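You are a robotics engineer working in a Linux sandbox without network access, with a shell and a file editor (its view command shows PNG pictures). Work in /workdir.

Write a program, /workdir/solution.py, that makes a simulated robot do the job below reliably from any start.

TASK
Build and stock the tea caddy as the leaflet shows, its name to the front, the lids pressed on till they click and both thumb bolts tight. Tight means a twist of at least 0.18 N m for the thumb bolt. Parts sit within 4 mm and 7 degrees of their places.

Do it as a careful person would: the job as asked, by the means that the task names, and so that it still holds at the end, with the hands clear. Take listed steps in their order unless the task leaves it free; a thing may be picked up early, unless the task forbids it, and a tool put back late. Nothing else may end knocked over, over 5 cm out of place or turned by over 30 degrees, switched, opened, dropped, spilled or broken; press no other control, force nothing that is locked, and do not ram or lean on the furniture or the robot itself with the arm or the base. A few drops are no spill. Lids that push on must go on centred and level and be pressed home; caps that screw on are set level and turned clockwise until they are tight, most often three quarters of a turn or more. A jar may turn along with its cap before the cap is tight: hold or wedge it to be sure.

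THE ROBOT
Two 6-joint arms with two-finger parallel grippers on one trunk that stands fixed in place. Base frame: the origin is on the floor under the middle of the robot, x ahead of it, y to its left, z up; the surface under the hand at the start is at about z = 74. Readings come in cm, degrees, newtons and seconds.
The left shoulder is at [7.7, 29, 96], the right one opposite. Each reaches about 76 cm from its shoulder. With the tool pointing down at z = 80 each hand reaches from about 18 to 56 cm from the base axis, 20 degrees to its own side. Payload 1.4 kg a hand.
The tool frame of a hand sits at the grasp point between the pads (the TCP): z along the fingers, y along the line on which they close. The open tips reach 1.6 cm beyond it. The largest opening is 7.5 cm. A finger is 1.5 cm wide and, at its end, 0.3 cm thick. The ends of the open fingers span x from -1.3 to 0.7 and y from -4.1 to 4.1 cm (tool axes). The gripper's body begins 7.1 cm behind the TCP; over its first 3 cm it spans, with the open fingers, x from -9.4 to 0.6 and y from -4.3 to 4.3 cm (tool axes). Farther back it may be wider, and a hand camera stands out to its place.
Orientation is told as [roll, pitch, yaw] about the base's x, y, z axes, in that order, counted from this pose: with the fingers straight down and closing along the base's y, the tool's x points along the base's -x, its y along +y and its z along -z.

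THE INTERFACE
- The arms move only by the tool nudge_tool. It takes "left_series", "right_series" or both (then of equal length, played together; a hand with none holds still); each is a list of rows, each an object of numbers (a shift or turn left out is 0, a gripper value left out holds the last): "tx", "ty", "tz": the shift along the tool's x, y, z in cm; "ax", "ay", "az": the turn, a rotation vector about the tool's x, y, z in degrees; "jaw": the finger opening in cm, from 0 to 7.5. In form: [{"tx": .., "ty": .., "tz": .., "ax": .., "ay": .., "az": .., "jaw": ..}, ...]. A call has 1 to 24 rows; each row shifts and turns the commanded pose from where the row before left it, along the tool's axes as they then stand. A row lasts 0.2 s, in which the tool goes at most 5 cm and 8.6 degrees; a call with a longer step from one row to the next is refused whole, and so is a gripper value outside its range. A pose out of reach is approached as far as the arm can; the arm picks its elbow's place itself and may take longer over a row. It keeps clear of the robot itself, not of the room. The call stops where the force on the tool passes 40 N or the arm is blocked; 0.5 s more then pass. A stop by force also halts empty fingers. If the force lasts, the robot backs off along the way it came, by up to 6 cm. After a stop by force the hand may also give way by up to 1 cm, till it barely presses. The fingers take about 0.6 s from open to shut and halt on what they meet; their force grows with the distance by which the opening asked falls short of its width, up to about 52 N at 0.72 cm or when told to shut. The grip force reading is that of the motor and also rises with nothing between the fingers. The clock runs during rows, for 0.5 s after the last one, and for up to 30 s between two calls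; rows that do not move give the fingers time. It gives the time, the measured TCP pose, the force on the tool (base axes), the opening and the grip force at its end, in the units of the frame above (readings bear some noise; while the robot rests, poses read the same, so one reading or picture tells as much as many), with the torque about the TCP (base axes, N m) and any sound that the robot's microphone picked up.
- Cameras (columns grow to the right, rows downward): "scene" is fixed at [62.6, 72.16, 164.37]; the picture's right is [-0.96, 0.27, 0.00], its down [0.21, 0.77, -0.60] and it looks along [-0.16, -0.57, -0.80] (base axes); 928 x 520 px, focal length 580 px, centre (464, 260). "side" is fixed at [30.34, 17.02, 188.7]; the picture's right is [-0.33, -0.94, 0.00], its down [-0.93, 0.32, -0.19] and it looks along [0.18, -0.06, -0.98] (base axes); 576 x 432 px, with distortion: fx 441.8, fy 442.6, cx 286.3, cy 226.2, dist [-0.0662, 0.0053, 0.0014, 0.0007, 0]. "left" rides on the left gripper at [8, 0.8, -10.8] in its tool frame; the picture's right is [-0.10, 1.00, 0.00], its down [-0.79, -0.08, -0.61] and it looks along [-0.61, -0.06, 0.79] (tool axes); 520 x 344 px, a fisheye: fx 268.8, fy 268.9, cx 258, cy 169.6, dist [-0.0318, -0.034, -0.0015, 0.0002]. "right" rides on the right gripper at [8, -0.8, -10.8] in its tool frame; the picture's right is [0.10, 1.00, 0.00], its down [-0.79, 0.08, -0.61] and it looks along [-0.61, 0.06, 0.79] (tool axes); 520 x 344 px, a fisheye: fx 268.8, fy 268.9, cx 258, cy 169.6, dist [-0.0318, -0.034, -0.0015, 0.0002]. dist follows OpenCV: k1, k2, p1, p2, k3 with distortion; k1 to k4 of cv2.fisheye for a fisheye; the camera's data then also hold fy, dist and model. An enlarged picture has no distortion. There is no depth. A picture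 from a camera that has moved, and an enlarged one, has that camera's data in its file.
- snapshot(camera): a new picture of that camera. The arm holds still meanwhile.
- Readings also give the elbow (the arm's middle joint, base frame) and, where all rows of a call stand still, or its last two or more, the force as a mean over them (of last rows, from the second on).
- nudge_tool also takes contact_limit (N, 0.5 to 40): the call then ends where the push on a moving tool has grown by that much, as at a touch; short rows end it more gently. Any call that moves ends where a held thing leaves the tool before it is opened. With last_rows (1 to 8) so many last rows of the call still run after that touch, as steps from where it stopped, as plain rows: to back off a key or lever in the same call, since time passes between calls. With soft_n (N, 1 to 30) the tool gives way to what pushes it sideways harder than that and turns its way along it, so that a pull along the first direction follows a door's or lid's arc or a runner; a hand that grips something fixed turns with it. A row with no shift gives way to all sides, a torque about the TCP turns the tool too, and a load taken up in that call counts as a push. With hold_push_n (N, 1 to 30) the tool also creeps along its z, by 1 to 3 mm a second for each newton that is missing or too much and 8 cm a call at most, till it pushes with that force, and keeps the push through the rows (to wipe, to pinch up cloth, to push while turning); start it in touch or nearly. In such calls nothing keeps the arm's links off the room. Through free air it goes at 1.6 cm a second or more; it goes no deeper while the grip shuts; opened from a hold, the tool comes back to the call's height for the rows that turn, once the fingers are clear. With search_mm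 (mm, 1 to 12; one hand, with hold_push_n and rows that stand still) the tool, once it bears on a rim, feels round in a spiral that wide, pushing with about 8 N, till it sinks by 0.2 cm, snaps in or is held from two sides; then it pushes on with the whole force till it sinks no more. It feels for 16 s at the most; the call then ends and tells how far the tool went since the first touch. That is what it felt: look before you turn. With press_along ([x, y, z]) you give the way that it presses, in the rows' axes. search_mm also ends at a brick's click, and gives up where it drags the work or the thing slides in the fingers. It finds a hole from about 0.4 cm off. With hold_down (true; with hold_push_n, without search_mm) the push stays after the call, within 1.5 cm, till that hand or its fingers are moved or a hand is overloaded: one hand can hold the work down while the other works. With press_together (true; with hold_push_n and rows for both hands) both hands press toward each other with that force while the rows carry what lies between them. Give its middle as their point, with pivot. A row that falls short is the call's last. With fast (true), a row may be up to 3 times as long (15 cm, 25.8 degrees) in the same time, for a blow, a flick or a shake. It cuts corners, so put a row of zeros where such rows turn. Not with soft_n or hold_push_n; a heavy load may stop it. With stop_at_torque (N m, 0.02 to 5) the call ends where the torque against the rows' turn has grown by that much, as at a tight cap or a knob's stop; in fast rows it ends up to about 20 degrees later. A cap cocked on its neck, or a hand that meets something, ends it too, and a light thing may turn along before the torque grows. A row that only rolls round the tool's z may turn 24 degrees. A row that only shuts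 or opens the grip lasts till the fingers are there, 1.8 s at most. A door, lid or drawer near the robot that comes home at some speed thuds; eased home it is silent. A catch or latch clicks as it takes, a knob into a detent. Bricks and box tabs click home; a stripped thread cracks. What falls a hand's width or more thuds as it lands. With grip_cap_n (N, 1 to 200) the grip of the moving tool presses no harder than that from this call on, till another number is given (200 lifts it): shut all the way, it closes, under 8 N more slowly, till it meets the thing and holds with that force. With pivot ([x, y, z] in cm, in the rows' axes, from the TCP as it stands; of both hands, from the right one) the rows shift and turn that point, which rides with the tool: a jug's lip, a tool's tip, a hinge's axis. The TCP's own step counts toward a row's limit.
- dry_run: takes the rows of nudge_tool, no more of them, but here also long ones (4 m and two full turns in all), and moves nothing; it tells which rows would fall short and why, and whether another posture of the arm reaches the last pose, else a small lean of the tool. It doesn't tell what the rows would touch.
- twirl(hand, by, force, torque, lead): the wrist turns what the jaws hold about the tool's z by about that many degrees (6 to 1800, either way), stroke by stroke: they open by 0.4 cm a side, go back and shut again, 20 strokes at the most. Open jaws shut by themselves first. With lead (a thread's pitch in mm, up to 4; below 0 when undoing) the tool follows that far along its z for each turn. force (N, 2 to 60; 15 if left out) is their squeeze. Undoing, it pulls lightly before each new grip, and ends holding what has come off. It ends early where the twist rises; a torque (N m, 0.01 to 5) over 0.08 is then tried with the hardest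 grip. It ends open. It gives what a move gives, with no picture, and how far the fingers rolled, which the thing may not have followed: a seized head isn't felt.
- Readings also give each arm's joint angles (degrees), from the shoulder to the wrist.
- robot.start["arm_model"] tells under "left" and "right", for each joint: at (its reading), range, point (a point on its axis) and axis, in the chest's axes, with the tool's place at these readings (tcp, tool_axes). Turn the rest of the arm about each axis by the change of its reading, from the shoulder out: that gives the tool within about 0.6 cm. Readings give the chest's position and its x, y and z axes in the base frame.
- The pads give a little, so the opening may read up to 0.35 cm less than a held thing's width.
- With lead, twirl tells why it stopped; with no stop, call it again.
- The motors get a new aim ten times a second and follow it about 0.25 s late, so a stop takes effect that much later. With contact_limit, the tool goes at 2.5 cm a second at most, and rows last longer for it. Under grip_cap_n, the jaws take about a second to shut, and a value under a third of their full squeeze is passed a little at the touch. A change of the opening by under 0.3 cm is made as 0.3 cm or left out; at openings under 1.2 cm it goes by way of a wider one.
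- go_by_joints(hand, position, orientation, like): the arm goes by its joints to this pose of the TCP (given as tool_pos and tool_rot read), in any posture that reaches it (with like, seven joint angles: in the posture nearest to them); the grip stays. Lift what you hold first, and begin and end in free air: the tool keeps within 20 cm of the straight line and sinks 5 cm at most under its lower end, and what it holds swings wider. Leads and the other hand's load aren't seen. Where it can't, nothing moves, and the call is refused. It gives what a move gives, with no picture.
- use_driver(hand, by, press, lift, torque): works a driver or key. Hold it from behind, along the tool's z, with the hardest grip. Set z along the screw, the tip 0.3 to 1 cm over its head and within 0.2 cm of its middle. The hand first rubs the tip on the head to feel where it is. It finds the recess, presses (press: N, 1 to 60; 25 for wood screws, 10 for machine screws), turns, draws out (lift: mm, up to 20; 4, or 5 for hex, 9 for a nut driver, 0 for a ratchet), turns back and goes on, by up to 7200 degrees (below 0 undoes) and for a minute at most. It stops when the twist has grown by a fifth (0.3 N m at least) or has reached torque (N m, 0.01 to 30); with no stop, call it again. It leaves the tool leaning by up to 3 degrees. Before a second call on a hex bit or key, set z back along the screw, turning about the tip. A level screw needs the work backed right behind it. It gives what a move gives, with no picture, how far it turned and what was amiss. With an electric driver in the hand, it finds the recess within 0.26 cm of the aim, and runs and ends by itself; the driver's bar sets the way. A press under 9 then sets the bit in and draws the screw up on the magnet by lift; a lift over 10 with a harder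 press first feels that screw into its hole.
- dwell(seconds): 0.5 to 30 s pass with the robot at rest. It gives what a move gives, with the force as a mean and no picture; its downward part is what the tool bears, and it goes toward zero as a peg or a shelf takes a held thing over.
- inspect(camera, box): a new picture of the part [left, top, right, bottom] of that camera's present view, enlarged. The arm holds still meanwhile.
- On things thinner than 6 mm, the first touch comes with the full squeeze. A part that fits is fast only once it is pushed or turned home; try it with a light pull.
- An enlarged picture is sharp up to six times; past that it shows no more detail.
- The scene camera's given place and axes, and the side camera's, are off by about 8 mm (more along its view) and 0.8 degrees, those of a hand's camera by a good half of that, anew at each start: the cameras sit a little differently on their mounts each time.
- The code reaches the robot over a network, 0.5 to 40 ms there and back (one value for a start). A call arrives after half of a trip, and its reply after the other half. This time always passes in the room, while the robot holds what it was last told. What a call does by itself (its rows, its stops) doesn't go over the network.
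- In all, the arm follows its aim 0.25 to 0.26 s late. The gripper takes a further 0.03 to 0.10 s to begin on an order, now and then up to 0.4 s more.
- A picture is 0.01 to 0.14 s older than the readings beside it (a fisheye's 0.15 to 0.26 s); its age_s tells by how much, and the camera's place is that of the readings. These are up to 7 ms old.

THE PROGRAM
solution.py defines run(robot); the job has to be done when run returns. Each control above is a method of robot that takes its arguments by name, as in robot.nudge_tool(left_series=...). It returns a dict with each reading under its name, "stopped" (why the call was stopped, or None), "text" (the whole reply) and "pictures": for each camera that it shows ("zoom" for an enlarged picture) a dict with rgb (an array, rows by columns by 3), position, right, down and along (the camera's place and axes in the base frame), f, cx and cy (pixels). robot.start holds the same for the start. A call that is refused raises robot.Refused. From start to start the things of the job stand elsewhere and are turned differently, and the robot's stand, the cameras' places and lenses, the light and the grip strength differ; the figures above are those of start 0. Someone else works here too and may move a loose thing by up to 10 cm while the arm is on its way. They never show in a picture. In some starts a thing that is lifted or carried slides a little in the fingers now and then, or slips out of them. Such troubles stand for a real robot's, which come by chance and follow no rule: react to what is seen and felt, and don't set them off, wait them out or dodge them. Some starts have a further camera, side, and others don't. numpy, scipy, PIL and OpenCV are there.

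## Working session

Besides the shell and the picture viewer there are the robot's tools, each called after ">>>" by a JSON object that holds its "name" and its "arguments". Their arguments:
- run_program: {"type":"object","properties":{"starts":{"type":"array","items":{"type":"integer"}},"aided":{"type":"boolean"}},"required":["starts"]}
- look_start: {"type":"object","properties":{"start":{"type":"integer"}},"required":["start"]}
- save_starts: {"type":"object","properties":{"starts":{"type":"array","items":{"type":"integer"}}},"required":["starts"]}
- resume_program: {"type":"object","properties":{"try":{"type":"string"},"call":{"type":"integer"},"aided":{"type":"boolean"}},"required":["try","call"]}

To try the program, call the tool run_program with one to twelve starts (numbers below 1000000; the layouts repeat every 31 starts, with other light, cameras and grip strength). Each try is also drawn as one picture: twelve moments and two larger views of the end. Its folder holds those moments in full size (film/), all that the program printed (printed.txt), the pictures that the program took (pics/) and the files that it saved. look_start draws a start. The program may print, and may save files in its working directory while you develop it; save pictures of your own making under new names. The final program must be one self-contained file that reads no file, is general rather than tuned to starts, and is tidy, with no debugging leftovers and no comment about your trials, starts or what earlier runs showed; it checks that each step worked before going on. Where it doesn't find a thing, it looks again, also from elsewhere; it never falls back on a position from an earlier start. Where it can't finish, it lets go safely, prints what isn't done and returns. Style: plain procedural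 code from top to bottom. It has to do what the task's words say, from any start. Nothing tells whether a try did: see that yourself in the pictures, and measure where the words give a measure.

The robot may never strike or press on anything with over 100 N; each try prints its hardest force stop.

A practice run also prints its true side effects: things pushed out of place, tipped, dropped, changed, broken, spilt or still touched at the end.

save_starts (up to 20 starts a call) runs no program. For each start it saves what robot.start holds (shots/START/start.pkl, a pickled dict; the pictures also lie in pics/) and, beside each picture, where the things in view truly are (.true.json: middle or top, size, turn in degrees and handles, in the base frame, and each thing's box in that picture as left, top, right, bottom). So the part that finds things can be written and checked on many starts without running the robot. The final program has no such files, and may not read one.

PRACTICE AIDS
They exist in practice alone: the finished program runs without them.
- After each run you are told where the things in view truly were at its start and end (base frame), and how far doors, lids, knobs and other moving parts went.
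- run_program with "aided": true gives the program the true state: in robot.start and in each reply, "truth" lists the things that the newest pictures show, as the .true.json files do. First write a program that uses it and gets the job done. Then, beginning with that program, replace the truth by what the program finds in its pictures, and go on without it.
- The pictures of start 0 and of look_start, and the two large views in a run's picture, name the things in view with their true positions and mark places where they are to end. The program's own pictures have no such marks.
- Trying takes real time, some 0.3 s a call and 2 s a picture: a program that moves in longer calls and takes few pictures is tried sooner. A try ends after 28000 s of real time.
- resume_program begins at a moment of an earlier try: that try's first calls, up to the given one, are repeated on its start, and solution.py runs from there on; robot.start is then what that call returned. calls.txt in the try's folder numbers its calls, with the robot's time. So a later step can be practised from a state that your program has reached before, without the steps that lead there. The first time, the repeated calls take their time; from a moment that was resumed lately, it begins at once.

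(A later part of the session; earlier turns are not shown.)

```bash
cd /workdir; cat src/e_motion.py src/f_find.py src/g_plan.py
```

```text
# ---------------------------------------------------------------- moving the arms

# How far each joint's command has to lead before friction lets the joint follow.
FRICTION = np.array([0.22, 0.85, 0.52, 0.35, 0.36, 0.3])


def rows_through(start, poses):
    rows = []
    for pose in poses:
        step = between(start, pose)
        count = int(max(1, np.ceil(norm(step[:3]) / 4.9), np.ceil(norm(step[3:]) / 8.4)))
        for i in range(count):
            shift = rot(step[3:] * i / count).T @ step[:3]
            rows.append(dict(zip(("tx", "ty", "tz", "ax", "ay", "az"), map(float, np.r_[shift, step[3:]] / count))))
        start = pose
    return rows


def send(hand, poses, jaw=None, **options):
    """Commands the poses, a row each. False if the arm was stopped or fell short."""
    rows = rows_through(hand["aim"], poses)
    if jaw is not None:
        rows[0]["jaw"] = float(np.clip(jaw, 0, 7.5))
    hand["aim"] = poses[-1]
    for first in range(0, len(rows), 24):
        reply = call("nudge_tool", **{hand["side"] + "_series": rows[first:first + 24]}, **options)
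        if reply["stopped"] or "out of reach" in reply["text"]:
            hand.update(aim=hand["on"]["read"], adrift=True)
            return False
    return True


def drive(hand, path, touching=False, jaw=None, **options):
    """Takes the hand through these true poses, leading each joint by its friction.

    Unless it is touching something, where the joints come to rest also tells where the command really lies.
    """
    side, arm = hand["side"], hand["on"]
    q = start = arm["q"]
    way, poses = np.zeros(6), []
    for T in path:
        target = np.clip(joints_for(hand, T), LOWEST, HIGHEST)
        moving = np.abs(target - q) > 0.08
        way, q = np.where(moving, np.sign(target - q), way), np.where(moving, target, q)
        poses.append(forward(np.clip(q + way * FRICTION, LOWEST - 0.9, HIGHEST + 0.9), side))
    if not send(hand, poses + poses[-1:], jaw, **options):
        return False
    if touching:
        return True
    if norm(hand["T"][:3, 3] - path[-1][:3, 3]) > 1.5 and not hand["adrift"]:
        return False
    trust = 0.9 if hand["adrift"] else 0.7 if norm(q - start) > 15 else 0.45
    hand.update(aim=forward(inverse(hand["aim"], side) + trust * (arm["q"] - q), side), adrift=False)
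    return True


def line(A, B, step=1.0, turn=4.0):
    """Poses on the straight way from A to B."""
    motion = between(A, B)
    count = int(max(1, np.ceil(norm(motion[:3]) / step), np.ceil(norm(motion[3:]) / turn)))
    return [A @ screw(motion * (i + 1) / count) for i in range(count)]


def settle(hand, T, points=((0, 0, 0),), within=0.08, tries=4):
    """Corrects the hand till these points (in its frame) are where they would be with the hand at T."""
    for _ in range(tries):
        miss = carry(hand["T"], points) - carry(T, points)
        if norm(miss * [1, 1, 0.4]).max() < within:
            return True
        drive(hand, line(hand["T"], T))
    return norm((carry(hand["T"], points) - carry(T, points)) * [1, 1, 0.4]).max() < within


def press(hand, force, rows=3, **options):
    """Pushes straight down with this force."""
    call("nudge_tool", **{hand["side"] + "_series": [{"tz": 0.0}] * rows}, hold_push_n=force,
         press_along=(-hand["T"][2, :3]).tolist(), **options)
    hand.update(aim=hand["on"]["read"], adrift=True)


def set_jaw(hand, opening, **options):
    send(hand, [hand["aim"]], opening, **options)


def swing(hand, A, B, step=3.5):
    """Poses from A to B on an arc round the arm's foot, easing in and out."""
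    foot, ends = FOOT * [1, SIDE[hand["side"]], 0], []
    for T in (A, B):
        out, (yaw, tilt, roll) = T[:3, 3] - foot, tool_angles(T)
        ends.append(np.array([norm(out[:2]), heading(out), out[2], wrap(yaw - heading(out)), tilt, roll]))
    change = ends[1] - ends[0]
    length = norm([change[0], np.radians(change[1]) * max(ends[0][0], ends[1][0]), change[2]])
    count = int(max(length / step, norm([change[1] + change[3], change[4], change[5]]) / 6.5)) + 3
    speed = np.minimum(np.minimum(np.arange(count), np.arange(count)[::-1]) + 0.6, 2)
    poses = []
    for part in np.cumsum(speed) / speed.sum():
        radius, turn, z, yaw, tilt, roll = ends[0] + part * change
        poses.append(tool(foot + rot([0, 0, turn]) @ [radius, 0, z], turn + yaw, tilt, roll))
    return poses


# ---------------------------------------------------------------- finding things

GRID_STEP = 0.8
GRID = np.stack(np.meshgrid(np.arange(12, 92, GRID_STEP), np.arange(-72, 76, GRID_STEP), [TABLE], indexing="ij"),
                -1)[:, :, 0]


def likeness(a, b):
    """How alike two colours are (0 to 1), going more by hue than by brightness."""
    d = np.log(np.asarray(a) + 0.06) - np.log(np.asarray(b) + 0.06)
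    return np.exp(-0.5 * (((d[..., 0] - d[..., 1]) / 0.17) ** 2 + ((d[..., 2] - d[..., 1]) / 0.27) ** 2
                          + (d.mean(-1) / 0.45) ** 2))


def with_riders(thing):
    return [thing] + [rider for other in STATE["things"] if other["on"] is thing for rider in with_riders(other)]


def base_of(thing):
    """The thing that this one stands in, or itself."""
    return base_of(thing["on"]) if thing["on"] and thing["on"]["kind"] != "hand" else thing


def corners_of(thing, grow=0.0):
    model = thing["shape"]
    return carry(thing["T"], list(itertools.product(*zip(model["low"] - grow, model["high"] + grow))))


def colour_fit(view, group, scene):
    """How well the picture has the things' colours, how well the table's round them, and how much of them shows."""
    eye = view["camera"]["T"][:3, 3]
    corners = np.vstack([corners_of(thing, 1.2) for thing in group])
    low, high = corners.min(0), corners.max(0)
    P = low + (high - low) * np.random.default_rng(0).random((900, 3))
    uv, rays = project(view, P), unit(P - eye)
    _, paint, owner = cast(group + scene, eye, rays)
    like = likeness(sample(view["image"], uv[None])[0], paint)
    usable = in_picture(view, uv) & np.isfinite(like)
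    on_it, round_it = usable & (owner >= 0) & (owner < len(group)), usable & (owner < 0)
    whole = np.isfinite(cast(group, eye, rays)[1][:, 0]) & (cast(group, eye, rays)[2] >= 0)
    return (like[on_it].sum() / max(on_it.sum(), 1), like[round_it].sum() / max(round_it.sum(), 1),
            on_it.sum() / max(whole.sum(), 1))


def mark_of(thing):
    """The point of a thing round which a picture shows most of its colour."""
    height = thing["shape"]["high"][2]
    return np.array({"stand": (0, 5.5, 0.75 * height), "sugar": (0, 0, height)}.get(thing["kind"], (0, 0, 0.4 * height)))


def patches(view, thing, scene, near):
    """Places on the table where the picture has a patch of the thing's colour and size, with the patch's heading."""
    model, eye = thing["shape"], view["camera"]["T"][:3, 3]
    size = model["high"] - model["low"]
    white = thing["kind"] == "sugar"
    P = GRID + UP * mark_of(thing)[2]
    uv = project(view, P)
    image = sample(view["image"], uv)
    free = in_picture(view, uv) & (norm(GRID - near[0]) < near[1] + size[0] if near else True)
    free[free] = cast(scene, eye, unit(P[free] - eye))[2] < 0
    like = (free * likeness(image, 0.85 * np.array(COLOUR[model["solids"][0]["colour"]]))).astype(np.float32)
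    if white:
        # On the white table this carton stands out only by its bright top.
        level = cv2.morphologyEx(image.mean(-1), cv2.MORPH_CLOSE, np.ones((3, 3)))
        ring = cv2.dilate(level, cv2.circle(np.zeros((15, 15), np.uint8), (7, 7), 7, 1))
        like *= np.clip((level - cv2.blur(ring, (3, 3))) / 0.15 + 0.2, 0, 1)
    half = int((size[:2].max() / 2 + 4.5) / GRID_STEP)
    offsets = GRID_STEP * np.stack(np.meshgrid(*[np.arange(-half, half + 1)] * 2, [0], indexing="ij"), -1)[:, :, 0]
    yaws = np.arange(0, 180, 10) if size[0] > 1.5 * size[1] else [0]
    scores = []
    for yaw in yaws:
        beyond = (np.abs(offsets @ rot([0, 0, yaw])) - size / 2).max(-1)
        core, rim = beyond < 0.3, (beyond > 2.5) & (beyond < 4.2)
        scores.append(cv2.filter2D(like, -1, (core / core.sum() - rim / rim.sum()).astype(np.float32)))
    best, spots = np.max(scores, axis=0), []
    while len(spots) < (8 if white else 5) and best.max() > 0.07:
        at = np.unravel_index(best.argmax(), best.shape)
        spots.append((GRID[at], yaws[np.argmax([score[at] for score in scores])] if len(yaws) > 1 else None))
        best[norm(GRID - GRID[at]) < max(4, 0.4 * size[0])] = 0
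    return spots


def guesses(view, thing, scene, near):
    """Poses at which the thing's edges roughly show in the view, with a score for each."""
    found_poses, symmetry = [], thing["shape"]["symmetry"]
    members = [(inv(thing["T"]) @ rider["T"], rider["shape"]) for rider in with_riders(thing)]
    shifts = np.array([(x, y, 0) for x in np.arange(-3.6, 3.7, 0.6) for y in np.arange(-3.6, 3.7, 0.6)])
    for spot, yaw in patches(view, thing, scene, near):
        blur = int(np.clip(round(0.3 * view["focal"][0] / norm(spot - view["camera"]["T"][:3, 3])), 1, 5))
        tried = []
        for turn in np.arange(0, max(symmetry, 1), 15) if yaw is None else yaw + np.array([-5, 0, 5]):
            T = spin(turn, spot) @ frame(mark_of(thing) * [-1, -1, 0])
            group = [dict(T=T @ local, shape=model) for local, model in members]
            found = edges(view, group, group + scene)
            amount = found["weight"].sum()
            if amount > 2:
                found = thinned(found, 70)
                score = agreement(view, found, edge_points(group, found) + shifts[:, None], blur)
                tried.append((score.max(), amount, frame(shifts[score.argmax()]) @ T))
        tried.sort(key=lambda guess: -guess[0] * guess[1] ** 0.5)
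        found_poses += [(score, T) for score, _, T in tried[:2 if symmetry == 360 else 1]]
    return found_poses


def try_pose(thing, T, view, scene):
    """Fits the thing to the view from about T. Gives how much the picture then looks like it (0 to 1)."""
    group = with_riders(thing)
    put(thing, T, None, sliding(1.0, 6 if thing["shape"]["symmetry"] else 0))
    seek([view], group, group + scene)
    tally = fit([view], group, group + scene, (4, 3))
    colour, table, shown = colour_fit(view, group, scene)
    return support(tally) * min(colour / 0.45, 1) * min(table / 0.55, 1) * min(shown / 0.7, 1)


def find(thing, views):
    """Looks for a thing: where it was, then round there, or anywhere if it is new. True if it is found."""
    group = with_riders(thing)
    scene, before = whole_scene(group), remember()
    best, after, near = 0.72, None, (thing["T"][:3, 3], 13) if thing["known"] else None
    if near and views:
        view = max(views, key=lambda view: edges(view, group, group + scene)["weight"].sum())
        if try_pose(thing, thing["T"], view, scene) > 0.62:
            after = remember()
        recall(before)
    ranked = [] if after else [(*guess, view) for view in views for guess in guesses(view, thing, scene, near)]
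    for _, T, view in sorted(ranked, key=lambda guess: -guess[0])[:4]:
        score = try_pose(thing, T, view, scene)
        if score > best:
            best, after = score, remember()
        recall(before)
        if best > 0.85:
            break
    if after:
        recall(after)
        for member in group:
            member.update(known=True, lost=False)
    return bool(after)


def backdrop(but=()):
    """The things that stand where they were last seen."""
    return [thing for thing in known(but) if not base_of(thing)["lost"] and base_of(thing)["on"] is None]


def register(view, but=()):
    """Fits the standing things to a new view, and marks those that are gone. False if the view would not fit."""
    things, scene, before = backdrop(but), whole_scene(), remember()
    if not things:
        return False
    seek([view], things, scene)
    tally = fit([view], things, scene)
    if tally[1, ..., 0].sum() < 10 or support(tally) < 0.5:
        recall(before)
        return False
    view["camera"]["placed"] = True
    for thing, borne, due in zip(things, *tally[:, 0, :, 0]):
        if thing["on"] is None and due > 10 and borne < 0.25 * due:
            thing["lost"] = True
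    return True


def calibrate_camera(hand, views):
    """Finds where a hand's camera sits from the outline of the open fingers in its pictures."""
    fingers = [new_body("fingers", np.eye(4), hand, shape=finger_shape(hand["opening"]))]
    before, tries = remember(), []
    for view in views:
        seek([view], fingers, fingers)
        tries.append((support(fit(views, fingers, fingers, (4, 3, 3))), remember()))
        recall(before)
    score, after = max(tries, key=lambda attempt: attempt[0])
    recall(after)
    return score


# ---------------------------------------------------------------- planning grips and routes

# For each part: its width between the fingers, how low on it the fingertips go, and the places along it to hold.
GRIPS = {"long divider": (0.5, 1.1, (0, -3, 3, -6, 6, -9, 9)), "short divider": (0.5, 1.1, (-2.6, 2.6, -3.4, 3.4)),
         "lid": (1.8, 1.3, (0,)), "post": (2.2, 7.2, (0,)), "bar": (3.4, 0.45, (0, -3, 3, -6, 6)),
         "bolt": (2.6, BOLT_LENGTH + 0.15, (0,)), **{kind: (5.1, 3.1, (0, -1.2)) for kind in CARTONS},
         **{kind: (5.1, 5.4, (0,)) for kind in TINS + ("beaker",)}}
# Where a square grip has no room: how far aside, aslant and askew the hand may come, for the fingers to right the part.
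ODD_GRIPS = {"bar": [(0.7 * i, -slant * i, 0) for slant in (0, 6, 11) for i in (-1, 1)],
             **{kind: [(0, 0, skew) for skew in (-10, 10, -18, 18)] for kind in CARTONS}}
PAD = np.array([-0.2, 0, 0.8])
HOVER = 0.7
SIGHT_LINE = np.c_[np.linspace((8, 0, -10.8), (1.5, 0, 1.5), 12), np.full(12, 0.5)]


def grip_pose(tilt, along, tips):
    """The hand's pose in a part's frame."""
    G = tool((along, 0, 0), 0, tilt) @ frame(-PAD)
    return raised(G, tips - carry(G, [p for s in FINGER[:4] for p in finger_section(s, 0, 1)])[:, 2].min())


def wide_opening(thing):
    return min(GRIPS[thing["kind"]][0] + 2.4, 7.5)


def loose_opening(thing):
    return max(GRIPS[thing["kind"]][0] + 0.6, 1.6)


@functools.lru_cache(64)
def gripper_points(opening):
    """Points on the gripper, each with the room that it needs round it."""
    points = []
    for z in np.r_[1.65:-3.2:-0.45, -3.2:-6.4:-1.0]:
        back, front, thick = [np.interp(-z, [-s[0] for s in FINGER], [s[i] for s in FINGER]) for i in (1, 2, 3)]
        room = 0.08 + 0.06 * (1.65 - z)
        for part in np.linspace(0, 1, int((front - back) / (0.4 + room)) + 2):
            points += [(back + part * (front - back), sign * (opening / 2 + y), z, room)
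                       for sign in (-1, 1) for y in (0, 0.3 + part * (thick - 0.3))]
    points += [(x, y, z, 1.0) for x in np.linspace(-9.4, 0.6, 7) for y in np.linspace(-4.3, 4.3, 6) for z in (-7.1, -9)]
    points += [(x, y, z, 2.4) for x, z in ((8, -10.8), (8, -12.5), (4, -12.5)) for y in (-0.8, 0.8)]
    return np.array(points + [(-4.4, 0, -14, 4.8), (-4.4, 0, -18, 5.5)])


def clearance(poses, points, scene):
    """The least room, up to 2.5 cm, between the points (carried through the poses) and the table or the things."""
    P, room = np.vstack([carry(T, points[:, :3]) for T in poses]), np.tile(points[:, 3], len(poses))
    least = min(2.5, (P[:, 2] - TABLE - room).min())
    for thing in scene:
        Q, model = carry(inv(thing["T"]), P), thing["shape"]
        near = np.maximum(model["low"] - Q, Q - model["high"]).max(1) - room < least
        for solid in model["solids"] if near.any() else ():
            gap = (Q[near] @ solid["normals"].T - solid["limits"]).max(1)
            if solid["radius"]:
                gap = np.maximum(gap, norm(Q[near, :2] - solid["centre"]) - solid["radius"])
            least = min(least, (gap - room[near]).min())
    return least


def strain(hand, T):
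    """How awkward a pose is for the arm; infinite if it is out of reach or nearly so."""
    q = joints_for(hand, T)
    room = np.minimum(q - LOWEST, HIGHEST - q) * [1, 1, 0.45, 1, 1, 1]
    return (4 / room ** 1.5).sum() * 3 + abs(q[5]) / 300 if room.min() > 3 else np.inf


def stance(hand, poses, rise, opening, scene):
    """The best of these hand poses to come down on from rise above, with its cost."""
    options = [(strain(hand, T), T) for T in poses]
    options = [(max(cost, strain(hand, raised(T, rise))), T) for cost, T in options if cost < np.inf]
    points, best = gripper_points(opening), (np.inf, None)
    for cost, T in sorted(options, key=lambda option: option[0]):
        if cost >= best[0]:
            break
        # The arm shuns the plate by its readings, which differ from where it really is.
        shunned = dict(PLATE, T=T @ inv(forward(joints_for(hand, T), hand["side"])))
        if (clearance([raised(T, 2)], SIGHT_LINE, [PLATE]) > 0
                and clearance([raised(T, height) for height in (0, 1, 2.5, rise)], points, scene + [shunned]) > 0):
            cost += 0.6 * max(0, 1 - clearance([raised(T, 2)], points, scene))
            cost += max(0, 0.7 - clearance([T], points[points[:, 2] < -3], [PLATE, shunned]))
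            best = min(best, (cost, T), key=lambda option: option[0])
    return best


def alike(thing, T):
    """The poses that come to the same for this thing."""
    return [T @ spin(turn) for turn in range(0, 360, thing["shape"]["symmetry"] or 15)]


def nearby(T, but):
    return [thing for thing in known(but) if np.min(norm(corners_of(thing) - T[:3, 3])) < 34]


def pick_stance(hand, thing, T, sunk, G):
    rise = max(sunk + 1.5, thing["shape"]["high"][2] - GRIPS[thing["kind"]][1] + 1.5)
    return stance(hand, [pose @ G for pose in alike(thing, T)], rise, wide_opening(thing),
                  nearby(T, [thing]) + [dict(T=T, shape=thing["shape"])])


def place_stance(hand, thing, T, sunk, G):
    """Like stance, but it may let go of a part a little early where the fingers have no room; gives that too."""
    for early in (0, 0.6, 1.2, 1.7) if sunk > 2 and thing["kind"] in CARTONS + TINS + ("beaker",) else (0,):
        cost, H = stance(hand, [raised(pose, early) @ G for pose in alike(thing, T)], sunk + HOVER + 1 - early,
                         loose_opening(thing), nearby(T, [thing]))
        if H is not None:
            return cost + 0.5 * early, H, early
    return np.inf, None, 0


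def plan_move(thing, start, end, failed=()):
    """The cheapest way to take a thing in one go from start to end, each a (pose, depth).

    Gives its cost, and the hand and its pose for the grip. Grips like the failed ones cost more.
    """
    width, tips, places = GRIPS[thing["kind"]]
    best = dict(cost=np.inf)
    grips = sorted((abs(tilt - 10) / 35 + abs(along) / (2 if width > 5 else 9), tilt, along)
                   for tilt in range(-30, 70, 5) for along in places)
    for (cost, tilt, along), hand in itertools.product(grips, STATE["hands"].values()):
        foot = FOOT * [1, SIDE[hand["side"]], 1]
        if cost >= best["cost"] or max(norm((T[:3, 3] - foot)[:2]) for T, _ in (start, end)) > 74 + abs(along):
            continue
        G, placing = grip_pose(tilt, along, tips), None
        for aside, slant, skew in [(0, 0, 0)] + ODD_GRIPS.get(thing["kind"], []):
            odd = frame((0, aside, tips + 0.045 * abs(slant)), rot([slant, 0, skew])) @ frame(-tips * UP)
            total = cost + abs(aside) / 4 + abs(slant) / 20 + abs(skew) / 15
            taking, H = pick_stance(hand, thing, *start, odd @ G) if total < best["cost"] else (np.inf, None)
            if total + taking < best["cost"]:
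                placing = placing or place_stance(hand, thing, *end, G)
                total += taking + placing[0] + sum(
                    np.exp(-norm(between(H, move["H"]) / np.repeat([3, 15], 3))) for move in failed)
                if total < best["cost"]:
                    best = dict(cost=total, hand=hand, H=H, thing=thing)
    return best


def free_spots(thing):
    """Free places on the table to put a thing down for the other hand, the handiest first."""
    others = known([thing])
    spots = np.array([(x, y, TABLE) for x in np.arange(STATE["front"] + 3.5, things_of("tray")[0]["T"][0, 3] + 6, 2)
                      for y in np.arange(-36, 37, 2)])
    room = np.full(len(spots), 9.0)
    for other in others:
        Q, model = carry(inv(other["T"]), spots), other["shape"]
        room = np.minimum(room, norm((Q - np.clip(Q, model["low"], model["high"]))[:, :2]))
    far = np.maximum(*[norm((spots - FOOT * [1, sign, 1])[:, :2]) for sign in (-1, 1)])
    merit = room - 0.8 * np.maximum(far - 46, 0) - np.maximum(28 - spots[:, 0], 0)
    merit[room < thing["shape"]["high"][0] + 2.2] = -np.inf
    chosen = []
    while len(chosen) < 6 and merit.max() > -np.inf:
        chosen.append(spots[merit.argmax()])
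        merit[norm(spots - chosen[-1]) < 5] = -np.inf
    return chosen


def within_reach(hand, T, most_x=np.inf):
    """The pose drawn in toward the arm's foot as far as it has to be."""
    inward = unit((FOOT * [1, SIDE[hand["side"]], 1] - T[:3, 3]) * [1, 1, 0])
    for pull in range(30):
        drawn = frame(pull * inward) @ T
        if drawn[0, 3] < most_x and joint_room(joints_for(hand, drawn)) > 2:
            return drawn
    return T


def route(hand, goal):
    """The lowest way to the goal that is clear: up, round in front of the leaflet, and down."""
    held, start = hand["holds"], hand["T"]
    points = gripper_points(hand["opening"])
    if held:
        surface = carry(held["local"], outline(held["shape"], np.array([50.0, 0, 0]), 0.8)[0])
        points = np.r_[points, np.c_[surface, np.full(len(surface), 0.3)]]
    scene = known(with_riders(held) if held else ()) + [STATE["hands"][OTHER[hand["side"]]], PLATE]
    tray = things_of("tray")[0]
    most_x = tray["T"][0, 3] + 9 if tray["known"] else np.inf
    best = (-np.inf, None)
    for height in np.arange(min(start[2, 3], goal[2, 3]), 114, 2):
        above = [raised(T, max(0, height - T[2, 3])) for T in (start, goal)]
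        ends = [within_reach(hand, T) for T in above]
        inner = [within_reach(hand, T, most_x) for T in ends]
        across = (line(ends[0], inner[0], 3) + [within_reach(hand, T, most_x) for T in swing(hand, *inner)]
                  + line(inner[1], ends[1], 3))
        up, down = line(start, ends[0], 2) + ends[:1], ends[1:] + line(ends[1], goal, 2)
        if min(joint_room(joints_for(hand, T)) for T in across) > 0:
            room = min(clearance(ends[:1] + across, points, scene), clearance(up + down, points, scene) + 1.6)
            best = max(best, (room, up + across + down), key=lambda option: option[0])
            if room > 1.3:
                break
    return best[1]
```

```bash
cd /workdir; cat src/h_look.py src/i_handle.py src/x_dev.py; cat e2.py build.sh
```

```text
# ---------------------------------------------------------------- looking round

# Poses of the left hand (mirrored for the right) from which its camera overlooks the table: place, yaw, tilt.
LOOKOUTS = (((22, 44, 104), 15, 15), ((30, 36, 102), -50, 33), ((33, 17, 98), -15, 5), ((38, 38, 96), 20, 15))
SEARCH_ORDER = ("tray", "bar", "long rack", "short rack", "stand", "creamer", "cocoa", "beaker", "black tea",
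                "green tea", "camomile", "coffee", "sugar", "lid", "post")


def lookout(hand, number):
    (x, y, z), yaw, tilt = LOOKOUTS[number]
    return tool((x, y * SIDE[hand["side"]], z), yaw * SIDE[hand["side"]], tilt)


def travel(hand, goal, jaw=None):
    hand["parked"] = False
    path = route(hand, goal)
    return path is not None and drive(hand, path, jaw=jaw)


def missing(kinds=SEARCH_ORDER):
    return [thing for kind in kinds for thing in things_of(kind)
            if thing["on"] is None and (thing["lost"] or not thing["known"])]


def search(views):
    """Fits the known things to new views, and looks in them for the things that are missing."""
    tray = things_of("tray")[0]
    if not tray["known"] and not find(tray, views):
        return
    views = [view for view in views if register(view)]
    for thing in missing():
        find(thing, views)


def fixed_views():
    return [take_view(name) for name in STATE["cameras"] if name not in SIDE]


def survey(kinds=SEARCH_ORDER, least=1):
    """Looks over the table from the lookouts (at least so many) till no thing of these kinds is missing."""
    hands = [hand for hand in STATE["hands"].values() if not hand["holds"]]
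    for count in range(2 * len(LOOKOUTS)):
        views = []
        for hand in hands:
            travel(hand, frame((0, 0, -3 * (count // len(LOOKOUTS)))) @ lookout(hand, count % len(LOOKOUTS)), 7.5)
        for hand in hands:
            camera = STATE["cameras"][hand["side"]]
            earlier = camera["whole"]
            views.append(take_view(hand["side"]))
            if not camera.get("calibrated"):
                camera["calibrated"] = calibrate_camera(hand, [earlier, views[-1]]) > 0.65
        search(views + (fixed_views() if count < 2 else []))
        if count + 1 >= least and not missing(kinds):
            return True
    return False


def relocate(kinds):
    """Looks for lost things of these kinds, first with the cameras where they are. True if none is left missing."""
    if missing(kinds):
        search([take_view(name) for name in STATE["cameras"]])
    return not missing(kinds) or survey(kinds)


def park(hand):
    """Takes a hand out of the way, to where its camera watches the tray."""
    if not hand["parked"]:
        hand["parked"] = travel(hand, lookout(hand, 1), 7.5)
        search([take_view(hand["side"])])


def side_views(hand, focus):
    """Enlarged pictures of these points from the two other cameras that see most of them."""
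    scene, ranked = whole_scene(), []
    for name, camera in STATE["cameras"].items():
        eye = camera["T"][:3, 3]
        if name != hand["side"] and camera["placed"] and (name not in SIDE or STATE["hands"][name]["parked"]):
            depth, _, owner = cast(scene, eye, unit(focus - eye))
            open_view = (depth > norm(focus - eye) - 4) & in_picture(camera["whole"], project(camera["whole"], focus))
            open_view &= np.array(["rows" in scene[k] and scene[k]["kind"] != "hand" or k < 0 for k in owner])
            if open_view.mean() > 0.3:
                ranked.append((open_view.mean() + 0.1 * (name in SIDE), name, focus[open_view]))
    views = [take_view(name, shown) for _, name, shown in sorted(ranked, key=lambda option: -option[0])[:2]]
    return [view for view in views if view]


def focus_on(thing):
    """Points that fill the room round what shows of a thing; of a held one, round its lower part."""
    corners = corners_of(thing, 1.0)
    focus = corners[0] + np.random.default_rng(0).random((80, 3)) @ (corners[[4, 2, 1]] - corners[0])
    if thing["on"] and thing["on"]["kind"] == "hand":
        focus[:, 2] = np.minimum(focus[:, 2], thing["T"][2, 3] + 5) - 1
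    else:
        focus[:, 2] = np.maximum(focus[:, 2], thing["T"][2, 3] + thing["sunk"])
    return focus


def look(hand, thing, doubts, about=None, from_side=False, base=None):
    """Measures a thing (with its base, if given) in new pictures, and gives how well it is borne out.

    The doubts about its pose are tried in turn; side views that agree with none of them are left out.
    """
    views, group = [take_view(hand["side"])], [member for member in with_riders(base or thing) if member["known"]]
    if from_side or edges(views[0], group, whole_scene())["weight"].sum() < 20:
        views += side_views(hand, focus_on(thing))
    views = [view for view in views if register(view, group) or view is views[0]]
    own = [member is thing for member in group].index(True)
    scene, before, best = whole_scene(), remember(), (-np.inf, None)
    while views:
        for number, doubt in enumerate(doubts):
            loosen(group[0], doubt, about)
            seek(views, group, scene)
            tally = fit(views, group, scene)
            borne = min(support(tally), support(tally[:, :, own]) + 0.1 if tally[1, :, own, 0].sum() > 8 else 1)
            sides = [support(tally[:, k]) if tally[1, k, :, 0].sum() > 3 else 1 for k in range(1, len(views))]
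            if min([borne - 0.1 * number] + [side + 0.17 for side in sides]) > 0.55:
                return borne
            best = max(best, (borne - 0.15 * number, remember()), key=lambda attempt: attempt[0])
            recall(before)
        views.pop(1 + int(np.argmin(sides)) if sides else 0)
    recall(best[1])
    return best[0]


# ---------------------------------------------------------------- picking up and putting down

class Dropped(Exception):
    """The held thing has left the fingers."""


def foot_points(thing):
    """The corners of a thing's underside, in its own frame."""
    low, high = thing["shape"]["low"], thing["shape"]["high"]
    if not thing["shape"]["symmetry"]:
        return np.zeros((1, 3))
    return np.array([(x, y, 0) for x in (low[0], high[0]) for y in (low[1], high[1])])


def is_long(thing):
    """Whether a thing's ends may lie outside the close view of a hand's camera."""
    return thing["kind"] in ("bar", "long divider")


def play(thing, shift, turn, tip=0.0):
    """The doubt about a thing that may have shifted and turned a little."""
    return np.array([shift, shift, shift if tip else 0, tip, tip, turn if thing["shape"]["symmetry"] else 0])


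def sight(hand, thing):
    """Measures a thing that the hand has come to. False if it isn't where it was."""
    base, before, T = base_of(thing), remember(), thing["T"]
    if base is not thing:
        loosen(thing, play(thing, 0.05, 0.3, 0.5))
    if look(hand, thing, [play(base, 0.2, 1), play(base, 2, 10)], None, is_long(thing), base) > 0.48:
        return norm(between(T, thing["T"]) / np.repeat([1.5, 10], 3)) < 1
    recall(before)
    base["lost"] = True
    return False


def grips(hand, thing):
    """Whether the fingers stand as far apart as the thing is wide."""
    width = GRIPS[thing["kind"]][0]
    return max(width - 0.5, 0.08) < hand["opening"] < width + 0.4


def take_hold(hand, thing):
    """Shuts the fingers on a thing, which then rides with the hand. False if they don't close on it."""
    set_jaw(hand, 0, grip_cap_n=30 if GRIPS[thing["kind"]][0] > 5 else 200)
    if not grips(hand, thing):
        return False
    # The fingers square the thing up and centre it between them.
    local = inv(hand["T"]) @ thing["T"]
    if thing["shape"]["symmetry"]:
        across = local[:3, np.abs(local[1, :2]).argmax()]
        turn = np.cross(across * np.sign(across[1]), [0, 1, 0])
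    else:
        turn = np.cross(local[:3, 2], unit(local[:3, 2] * [1, 0, 1]))
    local = frame(PAD, rot(np.degrees(turn))) @ frame(-PAD) @ local
    local[1, 3] = 0
    put(thing, hand["T"] @ local, hand, np.array([0.15, 0.1, 0.15, 0.7, 1.2, 0.7]), hand["T"] @ frame(PAD))
    hand["holds"] = thing
    return True


def let_go(hand, on, T, doubt):
    """Opens the fingers a little; the thing is then taken to be at T."""
    thing, hand["holds"] = hand["holds"], None
    set_jaw(hand, loose_opening(thing))
    put(thing, T, on, doubt)


def measure_held(hand, slip, from_side):
    """Measures how the held thing sits in the fingers, and where the things round it are."""
    thing = hand["holds"]
    if not grips(hand, thing):
        raise Dropped
    wide = np.array([0.8, 0.1, 0.8, 1, 8, 1])
    doubts = [slip * np.array([0.2, 0.04, 0.2, 0.4, 2.5, 0.4]), wide] + [wide * [5, 1, 1, 1, 0.3, 1]] * is_long(thing)
    about = frame(carry(hand["T"], PAD), hand["T"][:3, :3] @ rot([0, -held_tilt(hand), 0]))
    return look(hand, thing, doubts, about, from_side or is_long(thing))


def held_tilt(hand):
    """By how much the fingers are tilted against the held thing's upright."""
    up = hand["holds"]["local"][:3, 2]
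    return np.degrees(np.arctan2(up[0], -up[2]))


def pick(move):
    """Picks a thing up as planned, and lifts it clear."""
    hand, thing, H = move["hand"], move["thing"], move["H"]
    G, clear = inv(thing["T"]) @ H, thing["shape"]["high"][2] - GRIPS[thing["kind"]][1]
    park(STATE["hands"][OTHER[hand["side"]]])
    if base_of(thing)["lost"] or norm(between(thing["T"] @ G, H)[:3]) > 2:
        return False
    for height in (clear + 6, clear + 1):
        above = within_reach(hand, raised(thing["T"] @ G, height))
        moved = travel(hand, above, wide_opening(thing)) if height > clear + 1 else drive(hand, line(hand["T"], above))
        if not (moved and sight(hand, thing)):
            return False
    H = thing["T"] @ G
    settle(hand, raised(H, clear + 0.6), within=0.15, tries=2)
    drive(hand, line(raised(H, clear + 0.6), H, 0.7))
    settle(hand, H, within=0.15, tries=3)
    if norm(between(H, hand["T"])[:3]) > 0.45 or not take_hold(hand, thing):
        set_jaw(hand, wide_opening(thing))
        drive(hand, line(hand["T"], raised(H, clear + 1)))
        return False
    drive(hand, line(hand["T"], raised(hand["T"], thing["sunk"] + 1.5), 0.7))
    measure_held(hand, 1, False)
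    return True


def seat_pose(seat):
    return seat["on"]["T"] @ seat["local"] if seat["on"] else seat["local"]


def held_at(hand, seat, height):
    """The hand's pose that has the held thing so high over its seat."""
    return raised(seat_pose(seat), height) @ inv(hand["holds"]["local"])


def off_seat(thing, seat):
    """How far a thing's underside is off its seat: sideways, and up."""
    feet = foot_points(thing)
    off = carry(thing["T"], feet) - carry(seat_pose(seat), feet)
    return norm(off[:, :2]).max(), off[:, 2].mean()


def click_home(hand):
    """Presses a lid till it is heard to snap in."""
    for force in (10, 18, 28):
        if "snap" not in STATE["heard"] and "click" not in STATE["heard"]:
            press(hand, force, 6)
    return "snap" in STATE["heard"] or "click" in STATE["heard"]


def insert(hand, seat, early):
    """Lines the held thing up over its seat and lets it down till it is early cm short of home."""
    thing, sunk = hand["holds"], seat["sunk"]
    feet, entered = foot_points(thing), max(sunk - 0.9, early)
    for _ in range(4):
        for _ in range(3):
            settle(hand, held_at(hand, seat, sunk + 0.4), carry(thing["local"], feet), 0.07, 6)
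            measure_held(hand, 0.3, sunk > 0)
            if off_seat(thing, seat)[0] < (0.12 if sunk else 0.4):
                break
        STATE["heard"] = ""
        drive(hand, line(held_at(hand, seat, sunk + 0.4), held_at(hand, seat, entered), 0.35), True)
        if off_seat(thing, seat)[1] > max(sunk - 0.45, entered + 0.35):
            press(hand, 8, search_mm=4)
            measure_held(hand, 1, True)
        if off_seat(thing, seat)[1] < max(sunk - 0.45, entered + 0.35):
            drive(hand, line(held_at(hand, seat, max(off_seat(thing, seat)[1], early)),
                             held_at(hand, seat, early or -0.4), 0.5), True)
            if click_home(hand) if thing["kind"] == "lid" and sunk else off_seat(thing, seat)[1] < early + 0.35:
                return True
        drive(hand, line(hand["T"], held_at(hand, seat, sunk + 0.8)))
        measure_held(hand, 1, True)
    return False


def carry_to(hand, seat):
    """Brings the held thing over a seat. Gives the seat turned as the thing will sit, and how early to let go."""
    thing = hand["holds"]
    for _ in range(3):
        _, H, early = place_stance(hand, thing, seat_pose(seat), seat["sunk"], inv(thing["local"]))
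        if H is None:
            break
        seat = dict(seat, local=seat["local"] @ inv(seat_pose(seat)) @ raised(H, -early) @ thing["local"])
        arrived = travel(hand, within_reach(hand, held_at(hand, seat, seat["sunk"] + 2.2)))
        measure_held(hand, 1, seat["sunk"] > 0)
        if arrived and (seat["on"] is None or sight(hand, seat["on"])):
            return seat, early
        if seat["on"] and not relocate([base_of(seat["on"])["kind"]]):
            break
    return None, 0


def place(hand, seat):
    """Puts the held thing into a seat and looks whether it is in. If it won't go in, it stays in the hand."""
    thing = hand["holds"]
    seat, early = carry_to(hand, seat)
    if seat is None or not insert(hand, seat, early):
        return False
    let_go(hand, seat["on"], seat_pose(seat), play(thing, 0.02, 0.2))
    thing["sunk"] = seat["sunk"]
    if seat["on"]:
        loosen(base_of(thing), sliding(0.1, 0.3))
    drive(hand, line(hand["T"], raised(hand["T"], thing["shape"]["high"][2] - GRIPS[thing["kind"]][1] + 2)))
    doubt = play(thing, 0.2, 2, 2.0 if seat["sunk"] else 0)
    borne = look(hand, thing, [doubt, 3 * doubt], None, is_long(thing))
    return borne > 0.5 and max(off_seat(thing, seat)) < 0.35


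def way_stations(thing, seats):
    """Seats where a thing can be left for a new grip."""
    kind = thing["kind"]
    if kind in ("long divider", "short divider", "bolt"):
        holder, places, sunk = HOLDERS[kind]
        spots = [seat for seat in seats if seat["kind"] == kind]
        spots += [dict(on=things_of(holder)[0], local=local, sunk=sunk) for local in places if kind != "bolt"]
        return [spot for spot in spots
                if all(norm((other["T"] - seat_pose(spot))[:2, 3]) > 1.5 for other in things_of(kind))]
    turn = heading(things_of("tray")[0]["T"][:, 0])
    return [dict(on=None, local=spin(turn, spot), sunk=0) for spot in free_spots(thing)]


def choose_move(seat, seats, failed):
    """The next move toward filling a seat, straight there or to a way station."""
    end = (seat_pose(seat), seat["sunk"])
    things = [thing for thing in known() if thing["kind"] == seat["kind"] and not thing["done"] and not thing["lost"]]
    moves = [dict(plan_move(thing, (thing["T"], thing["sunk"]), end, failed), seat=seat) for thing in things]
    for thing in things:
        for spot in way_stations(thing, seats):
            stop, extra = (seat_pose(spot), spot["sunk"]), 1.2 if spot["sunk"] else 0.6
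            if spot is not seat and min(move["cost"] for move in moves) > 2.4:
                move = plan_move(thing, (thing["T"], thing["sunk"]), stop, failed)
                if move["cost"] < np.inf:
                    moves.append(dict(move, cost=move["cost"] + extra + plan_move(thing, stop, end)["cost"], seat=spot))
    return min(moves, key=lambda move: move["cost"], default=dict(cost=np.inf))


def fill(seat, seats):
    """Brings a part of the right kind into the seat. Gives the part, or None."""
    failed, kind = [], seat["kind"]
    for _ in range(8):
        relocate([kind, "tray"] + [HOLDERS[kind][0]] if kind in HOLDERS else [kind, "tray"])
        move = choose_move(seat, seats, failed)
        if move["cost"] == np.inf:
            return None
        hand, thing = move["hand"], move["thing"]
        if pick(move) and place(hand, move["seat"]):
            if move["seat"] is seat:
                thing["done"] = True
                return thing
        else:
            failed.append(move)
        if hand["holds"]:
            return None
    return None


def all_seats():
    """Where the parts go, in the leaflet's order: on what, in which pose there, and how deep that sits."""
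    tray = things_of("tray")[0]
    rows = [("long divider", tray, frame((0, 0, FLOOR)), RIM - FLOOR)]
    rows += [("short divider", tray, spin(90, (x, 0, FLOOR)), RIM - FLOOR) for x in (-PITCH, 0, PITCH)]
    for y, kinds in ((-PITCH / 2, CARTONS), (PITCH / 2, TINS + ("beaker",))):
        rows += [(kind, tray, frame(((i - 1.5) * PITCH, y, FLOOR)), RIM - FLOOR) for i, kind in enumerate(kinds)]
    rows += [("lid", things_of(kind)[0], frame((0, 0, TIN_HEIGHT - 0.65)), 0.65) for kind in TINS]
    rows += [("post", tray, frame((x, 0, SOCKET_FLOOR)), RIM - SOCKET_FLOOR) for x in (-SOCKET, SOCKET)]
    rows += [("bar", tray, frame((0, 0, BAR_LEVEL)), BAR_RECESS)]
    rows += [("bolt", tray, frame((x, 0, THREAD_LEVEL)), BAR_LEVEL + BAR_HEIGHT - THREAD_LEVEL)
             for x in (-SOCKET, SOCKET)]
    return [dict(kind=kind, on=on, local=local, sunk=sunk) for kind, on, local, sunk in rows]




import pickle, time, os, sys
cv2.setNumThreads(1)
np.set_printoptions(precision=2, suppress=True, linewidth=190)
DEV = dict(calls=0, log=None, n=0, t0=time.time(), truth={})
def drawing(view, things, scene, scale=2, box=None, span=3):
    im=cv2.resize((255*np.clip(view['image'][...,::-1]/1.3,0,1)**.75).astype(np.uint8),None,fx=scale,fy=scale,interpolation=cv2.INTER_CUBIC)
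    e=edges(view,things,scene) if things else dict(uv=[])
    if len(e['uv']):
        off,sure=match(view,e,span)
        for u,n,o,s,w in zip(e['uv'],e['normal'],off,sure,e['weight']):
            t=n[::-1]*(1,-1); col=(0,255,0) if s>.3 and abs(o)<1.1 else (0,0,255)
            a,b=[tuple((((u+k*t*(.5+w)+.5)*scale-.5)*16).astype(int)) for k in (-1,1)]
            cv2.line(im,a,b,col,1,cv2.LINE_AA,4)
    if box is not None:
        u=project(view,box[0]); im=cv2.getRectSubPix(im,(box[1],box[1]),tuple(float(x) for x in (u+.5)*scale))
    return im
def log(*a):
    if DEV['log']: print('%d/%.0f'%(DEV['calls'],STATE['reply']['time']),*a,file=DEV['log'],flush=True)
class Counted:
    def __init__(s,r): s.r=r; s.start=r.start; s.Refused=r.Refused
    def __getattr__(s,n):
        def f(**k):
            DEV['calls']+=1; r=getattr(s.r,n)(**k)
            if r.get('truth'): DEV['truth']=r['truth']
            odd=[l for l in r['text'].split('\n') if l and "joints allow" not in l and not l.startswith(('time','left_','right_','chest'))]
            if odd and (n not in('snapshot','inspect') or 'heard' in r['text']): log('  TEXT',n,' | '.join(odd)[:400])
            return r
        return f
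def mark(name):
    S={k:v for k,v in STATE.items() if k!='robot'}
    keep={n:c['whole'] for n,c in S['cameras'].items()}
    for c in S['cameras'].values():
        w=c['whole']; c['whole']=dict(w,slopes={},light=None,image=np.zeros(w['image'].shape,np.uint8))
    S['reply']={k:v for k,v in S['reply'].items() if k!='pictures'}
    import gzip; pickle.dump((DEV['calls'],S),gzip.open(f'state_{name}.pkl','wb',1))
    for n,c in S['cameras'].items(): c['whole']=keep[n]
    log('MARK',name,'real %.0f'%(time.time()-DEV['t0']))
def load(path):
    import gzip; DEV['calls'],S=pickle.load(gzip.open(path,'rb')); STATE.clear(); STATE.update(S)
    for t in STATE['things']: t['shape']=SHAPES[t['kind']]
def begin(robot,path=None):
    DEV['log']=open('log.txt','w'); os.makedirs('ov',exist_ok=True); r=Counted(robot)
    if path: load(path); STATE['robot']=r; take_readings(robot.start)
    else: set_up(r)
    return r
def in_tray(T):
    D=inv(things_of('tray')[0]['T'])@T; return np.r_[D[:3,3],rvec(rot([0,0,-heading(D[:,0])])@D[:3,:3])[:2],heading(D[:,0])]
def true_in_tray(thing):
    L=DEV['truth']; L=L.get('things',L) if isinstance(L,dict) else L
    tr=[t for t in L if t['name']=='tea caddy']; me=[t for t in L if thing['kind'].split()[0] in t['name']]
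    if not tr or not me: return ''
    t=min(me,key=lambda t:norm(np.array(t['centre'])-thing['T'][:3,3])); tr=tr[0]; yaw=wrap(tr['yaw']+90,180)-90
    return 'true %s yaw %.0f tilt %s'%(rot([0,0,-yaw])@(np.array(t['centre'])-tr['centre'])+[0,0,2-t['size'][2]/2],wrap(t['yaw']-yaw),t['tilt'])
_press=press
def press(hand,force,*a,**o):
    T=hand['T']; _press(hand,force,*a,**o); log('  press',force,o,(hand['T']-T)[:3,3],STATE['reply'][hand['side']+'_ft_force'])
_cm=choose_move
def choose_move(seat,seats,failed):
    t=time.time(); m=_cm(seat,seats,failed); log('PLAN',seat['kind'],'%.1f'%m['cost'],*([m['hand']['side'],np.array(tool_angles(m['H'])).round(),(inv(m['thing']['T'])@m['H']@frame(PAD))[:3,3],'direct' if m['seat'] is seat else seat_pose(m['seat'])[:3,3]] if m['cost']<99 else []),'%.0fs'%(time.time()-t)); return m
_fit,_look,_drive,_register,_find=fit,look,drive,register,find
def fit(views,things,scene,*a):
    DEV['last']=(list(views),_fit(views,things,scene,*a)); DEV['fits']=DEV.get('fits',0)+1; return DEV['last'][1]
def register(view,but=()):
    n=DEV.get('fits',0); ok=_register(view,but); DEV['fits']=n
    if 'last' in DEV and (not ok or support(DEV['last'][1])<.62): log('  register',[n for n,c in STATE['cameras'].items() if c is view['camera']],ok,'%.2f of %.0f'%(support(DEV['last'][1]),DEV['last'][1][1,...,0].sum()))
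    return ok
def find(thing,views):
    T=thing['T']; near=thing['known']; ok=_find(thing,views)
    if near or not ok: log('  find',thing['kind'],ok,T[:2,3] if near else '',thing['T'][:2,3] if ok else '')
    return ok
def look(hand,thing,*a,**k):
    L=thing['local']; DEV['fits']=0; s=_look(hand,thing,*a,**k); views,t=DEV['last']; DEV['n']+=1; sc=whole_scene(); names=[]
    for k,v in enumerate(views):
        nm=[n for n,c in STATE['cameras'].items() if c is v['camera']][0]; names.append('%s%.2f/%.0f'%(nm[:2],support(t[:,k]),t[1,k,:,0].sum()))
        cv2.imwrite('ov/%03d_%d.jpg'%(DEV['n'],k),drawing(v,known(),sc,2 if k==0 else 1))
    log('look#%d'%DEV['n'],thing['kind'],'%.2f'%s,'x%d'%DEV['fits'] if DEV['fits']>1 else '',' '.join(names),'d',between(L,thing['local']),'at',in_tray(thing['T']),true_in_tray(thing) if hand['holds'] or thing['on'] else '')
    return s
def drive(hand,path,touching=False,jaw=None,**o):
    q0=hand['on']['q'].copy(); want=joints_for(hand,path[-1]); ok=_drive(hand,path,touching,jaw,**o)
    log('  drive',hand['side'][0],len(path),'T' if touching else '',ok,'dq',want-q0,'eq',hand['on']['q']-want,'e',(hand['T']-path[-1])[:3,3],'F',np.array(STATE['reply'][hand['side']+'_ft_force']).round(),'o',hand['opening'])
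    return ok
def run(robot):
    begin(robot); print('survey',survey(least=3)); tray=things_of('tray')[0]
    if tray['T'][1,0]>0: put(tray,tray['T']@spin(180),None,sliding(.3,.5))
    STATE['front']=min(corners_of(t)[:,0].min() for t in known())
    mark('survey'); seats=all_seats()
    for n in (15,16,17,18,19):
        ok=fill(seats[n],seats); print(seats[n]['kind'],bool(ok),end='; '); mark(n)
        if any(h['holds'] for h in STATE['hands'].values()): return
#!/bin/bash
# build.sh [dev file]: joins the parts into solution.py
cd /workdir; cat src/[a-w]_*.py > core.py
if [ -n "$1" ]; then cat core.py src/x_dev.py "$1" > solution.py; else cp core.py solution.py; fi
```

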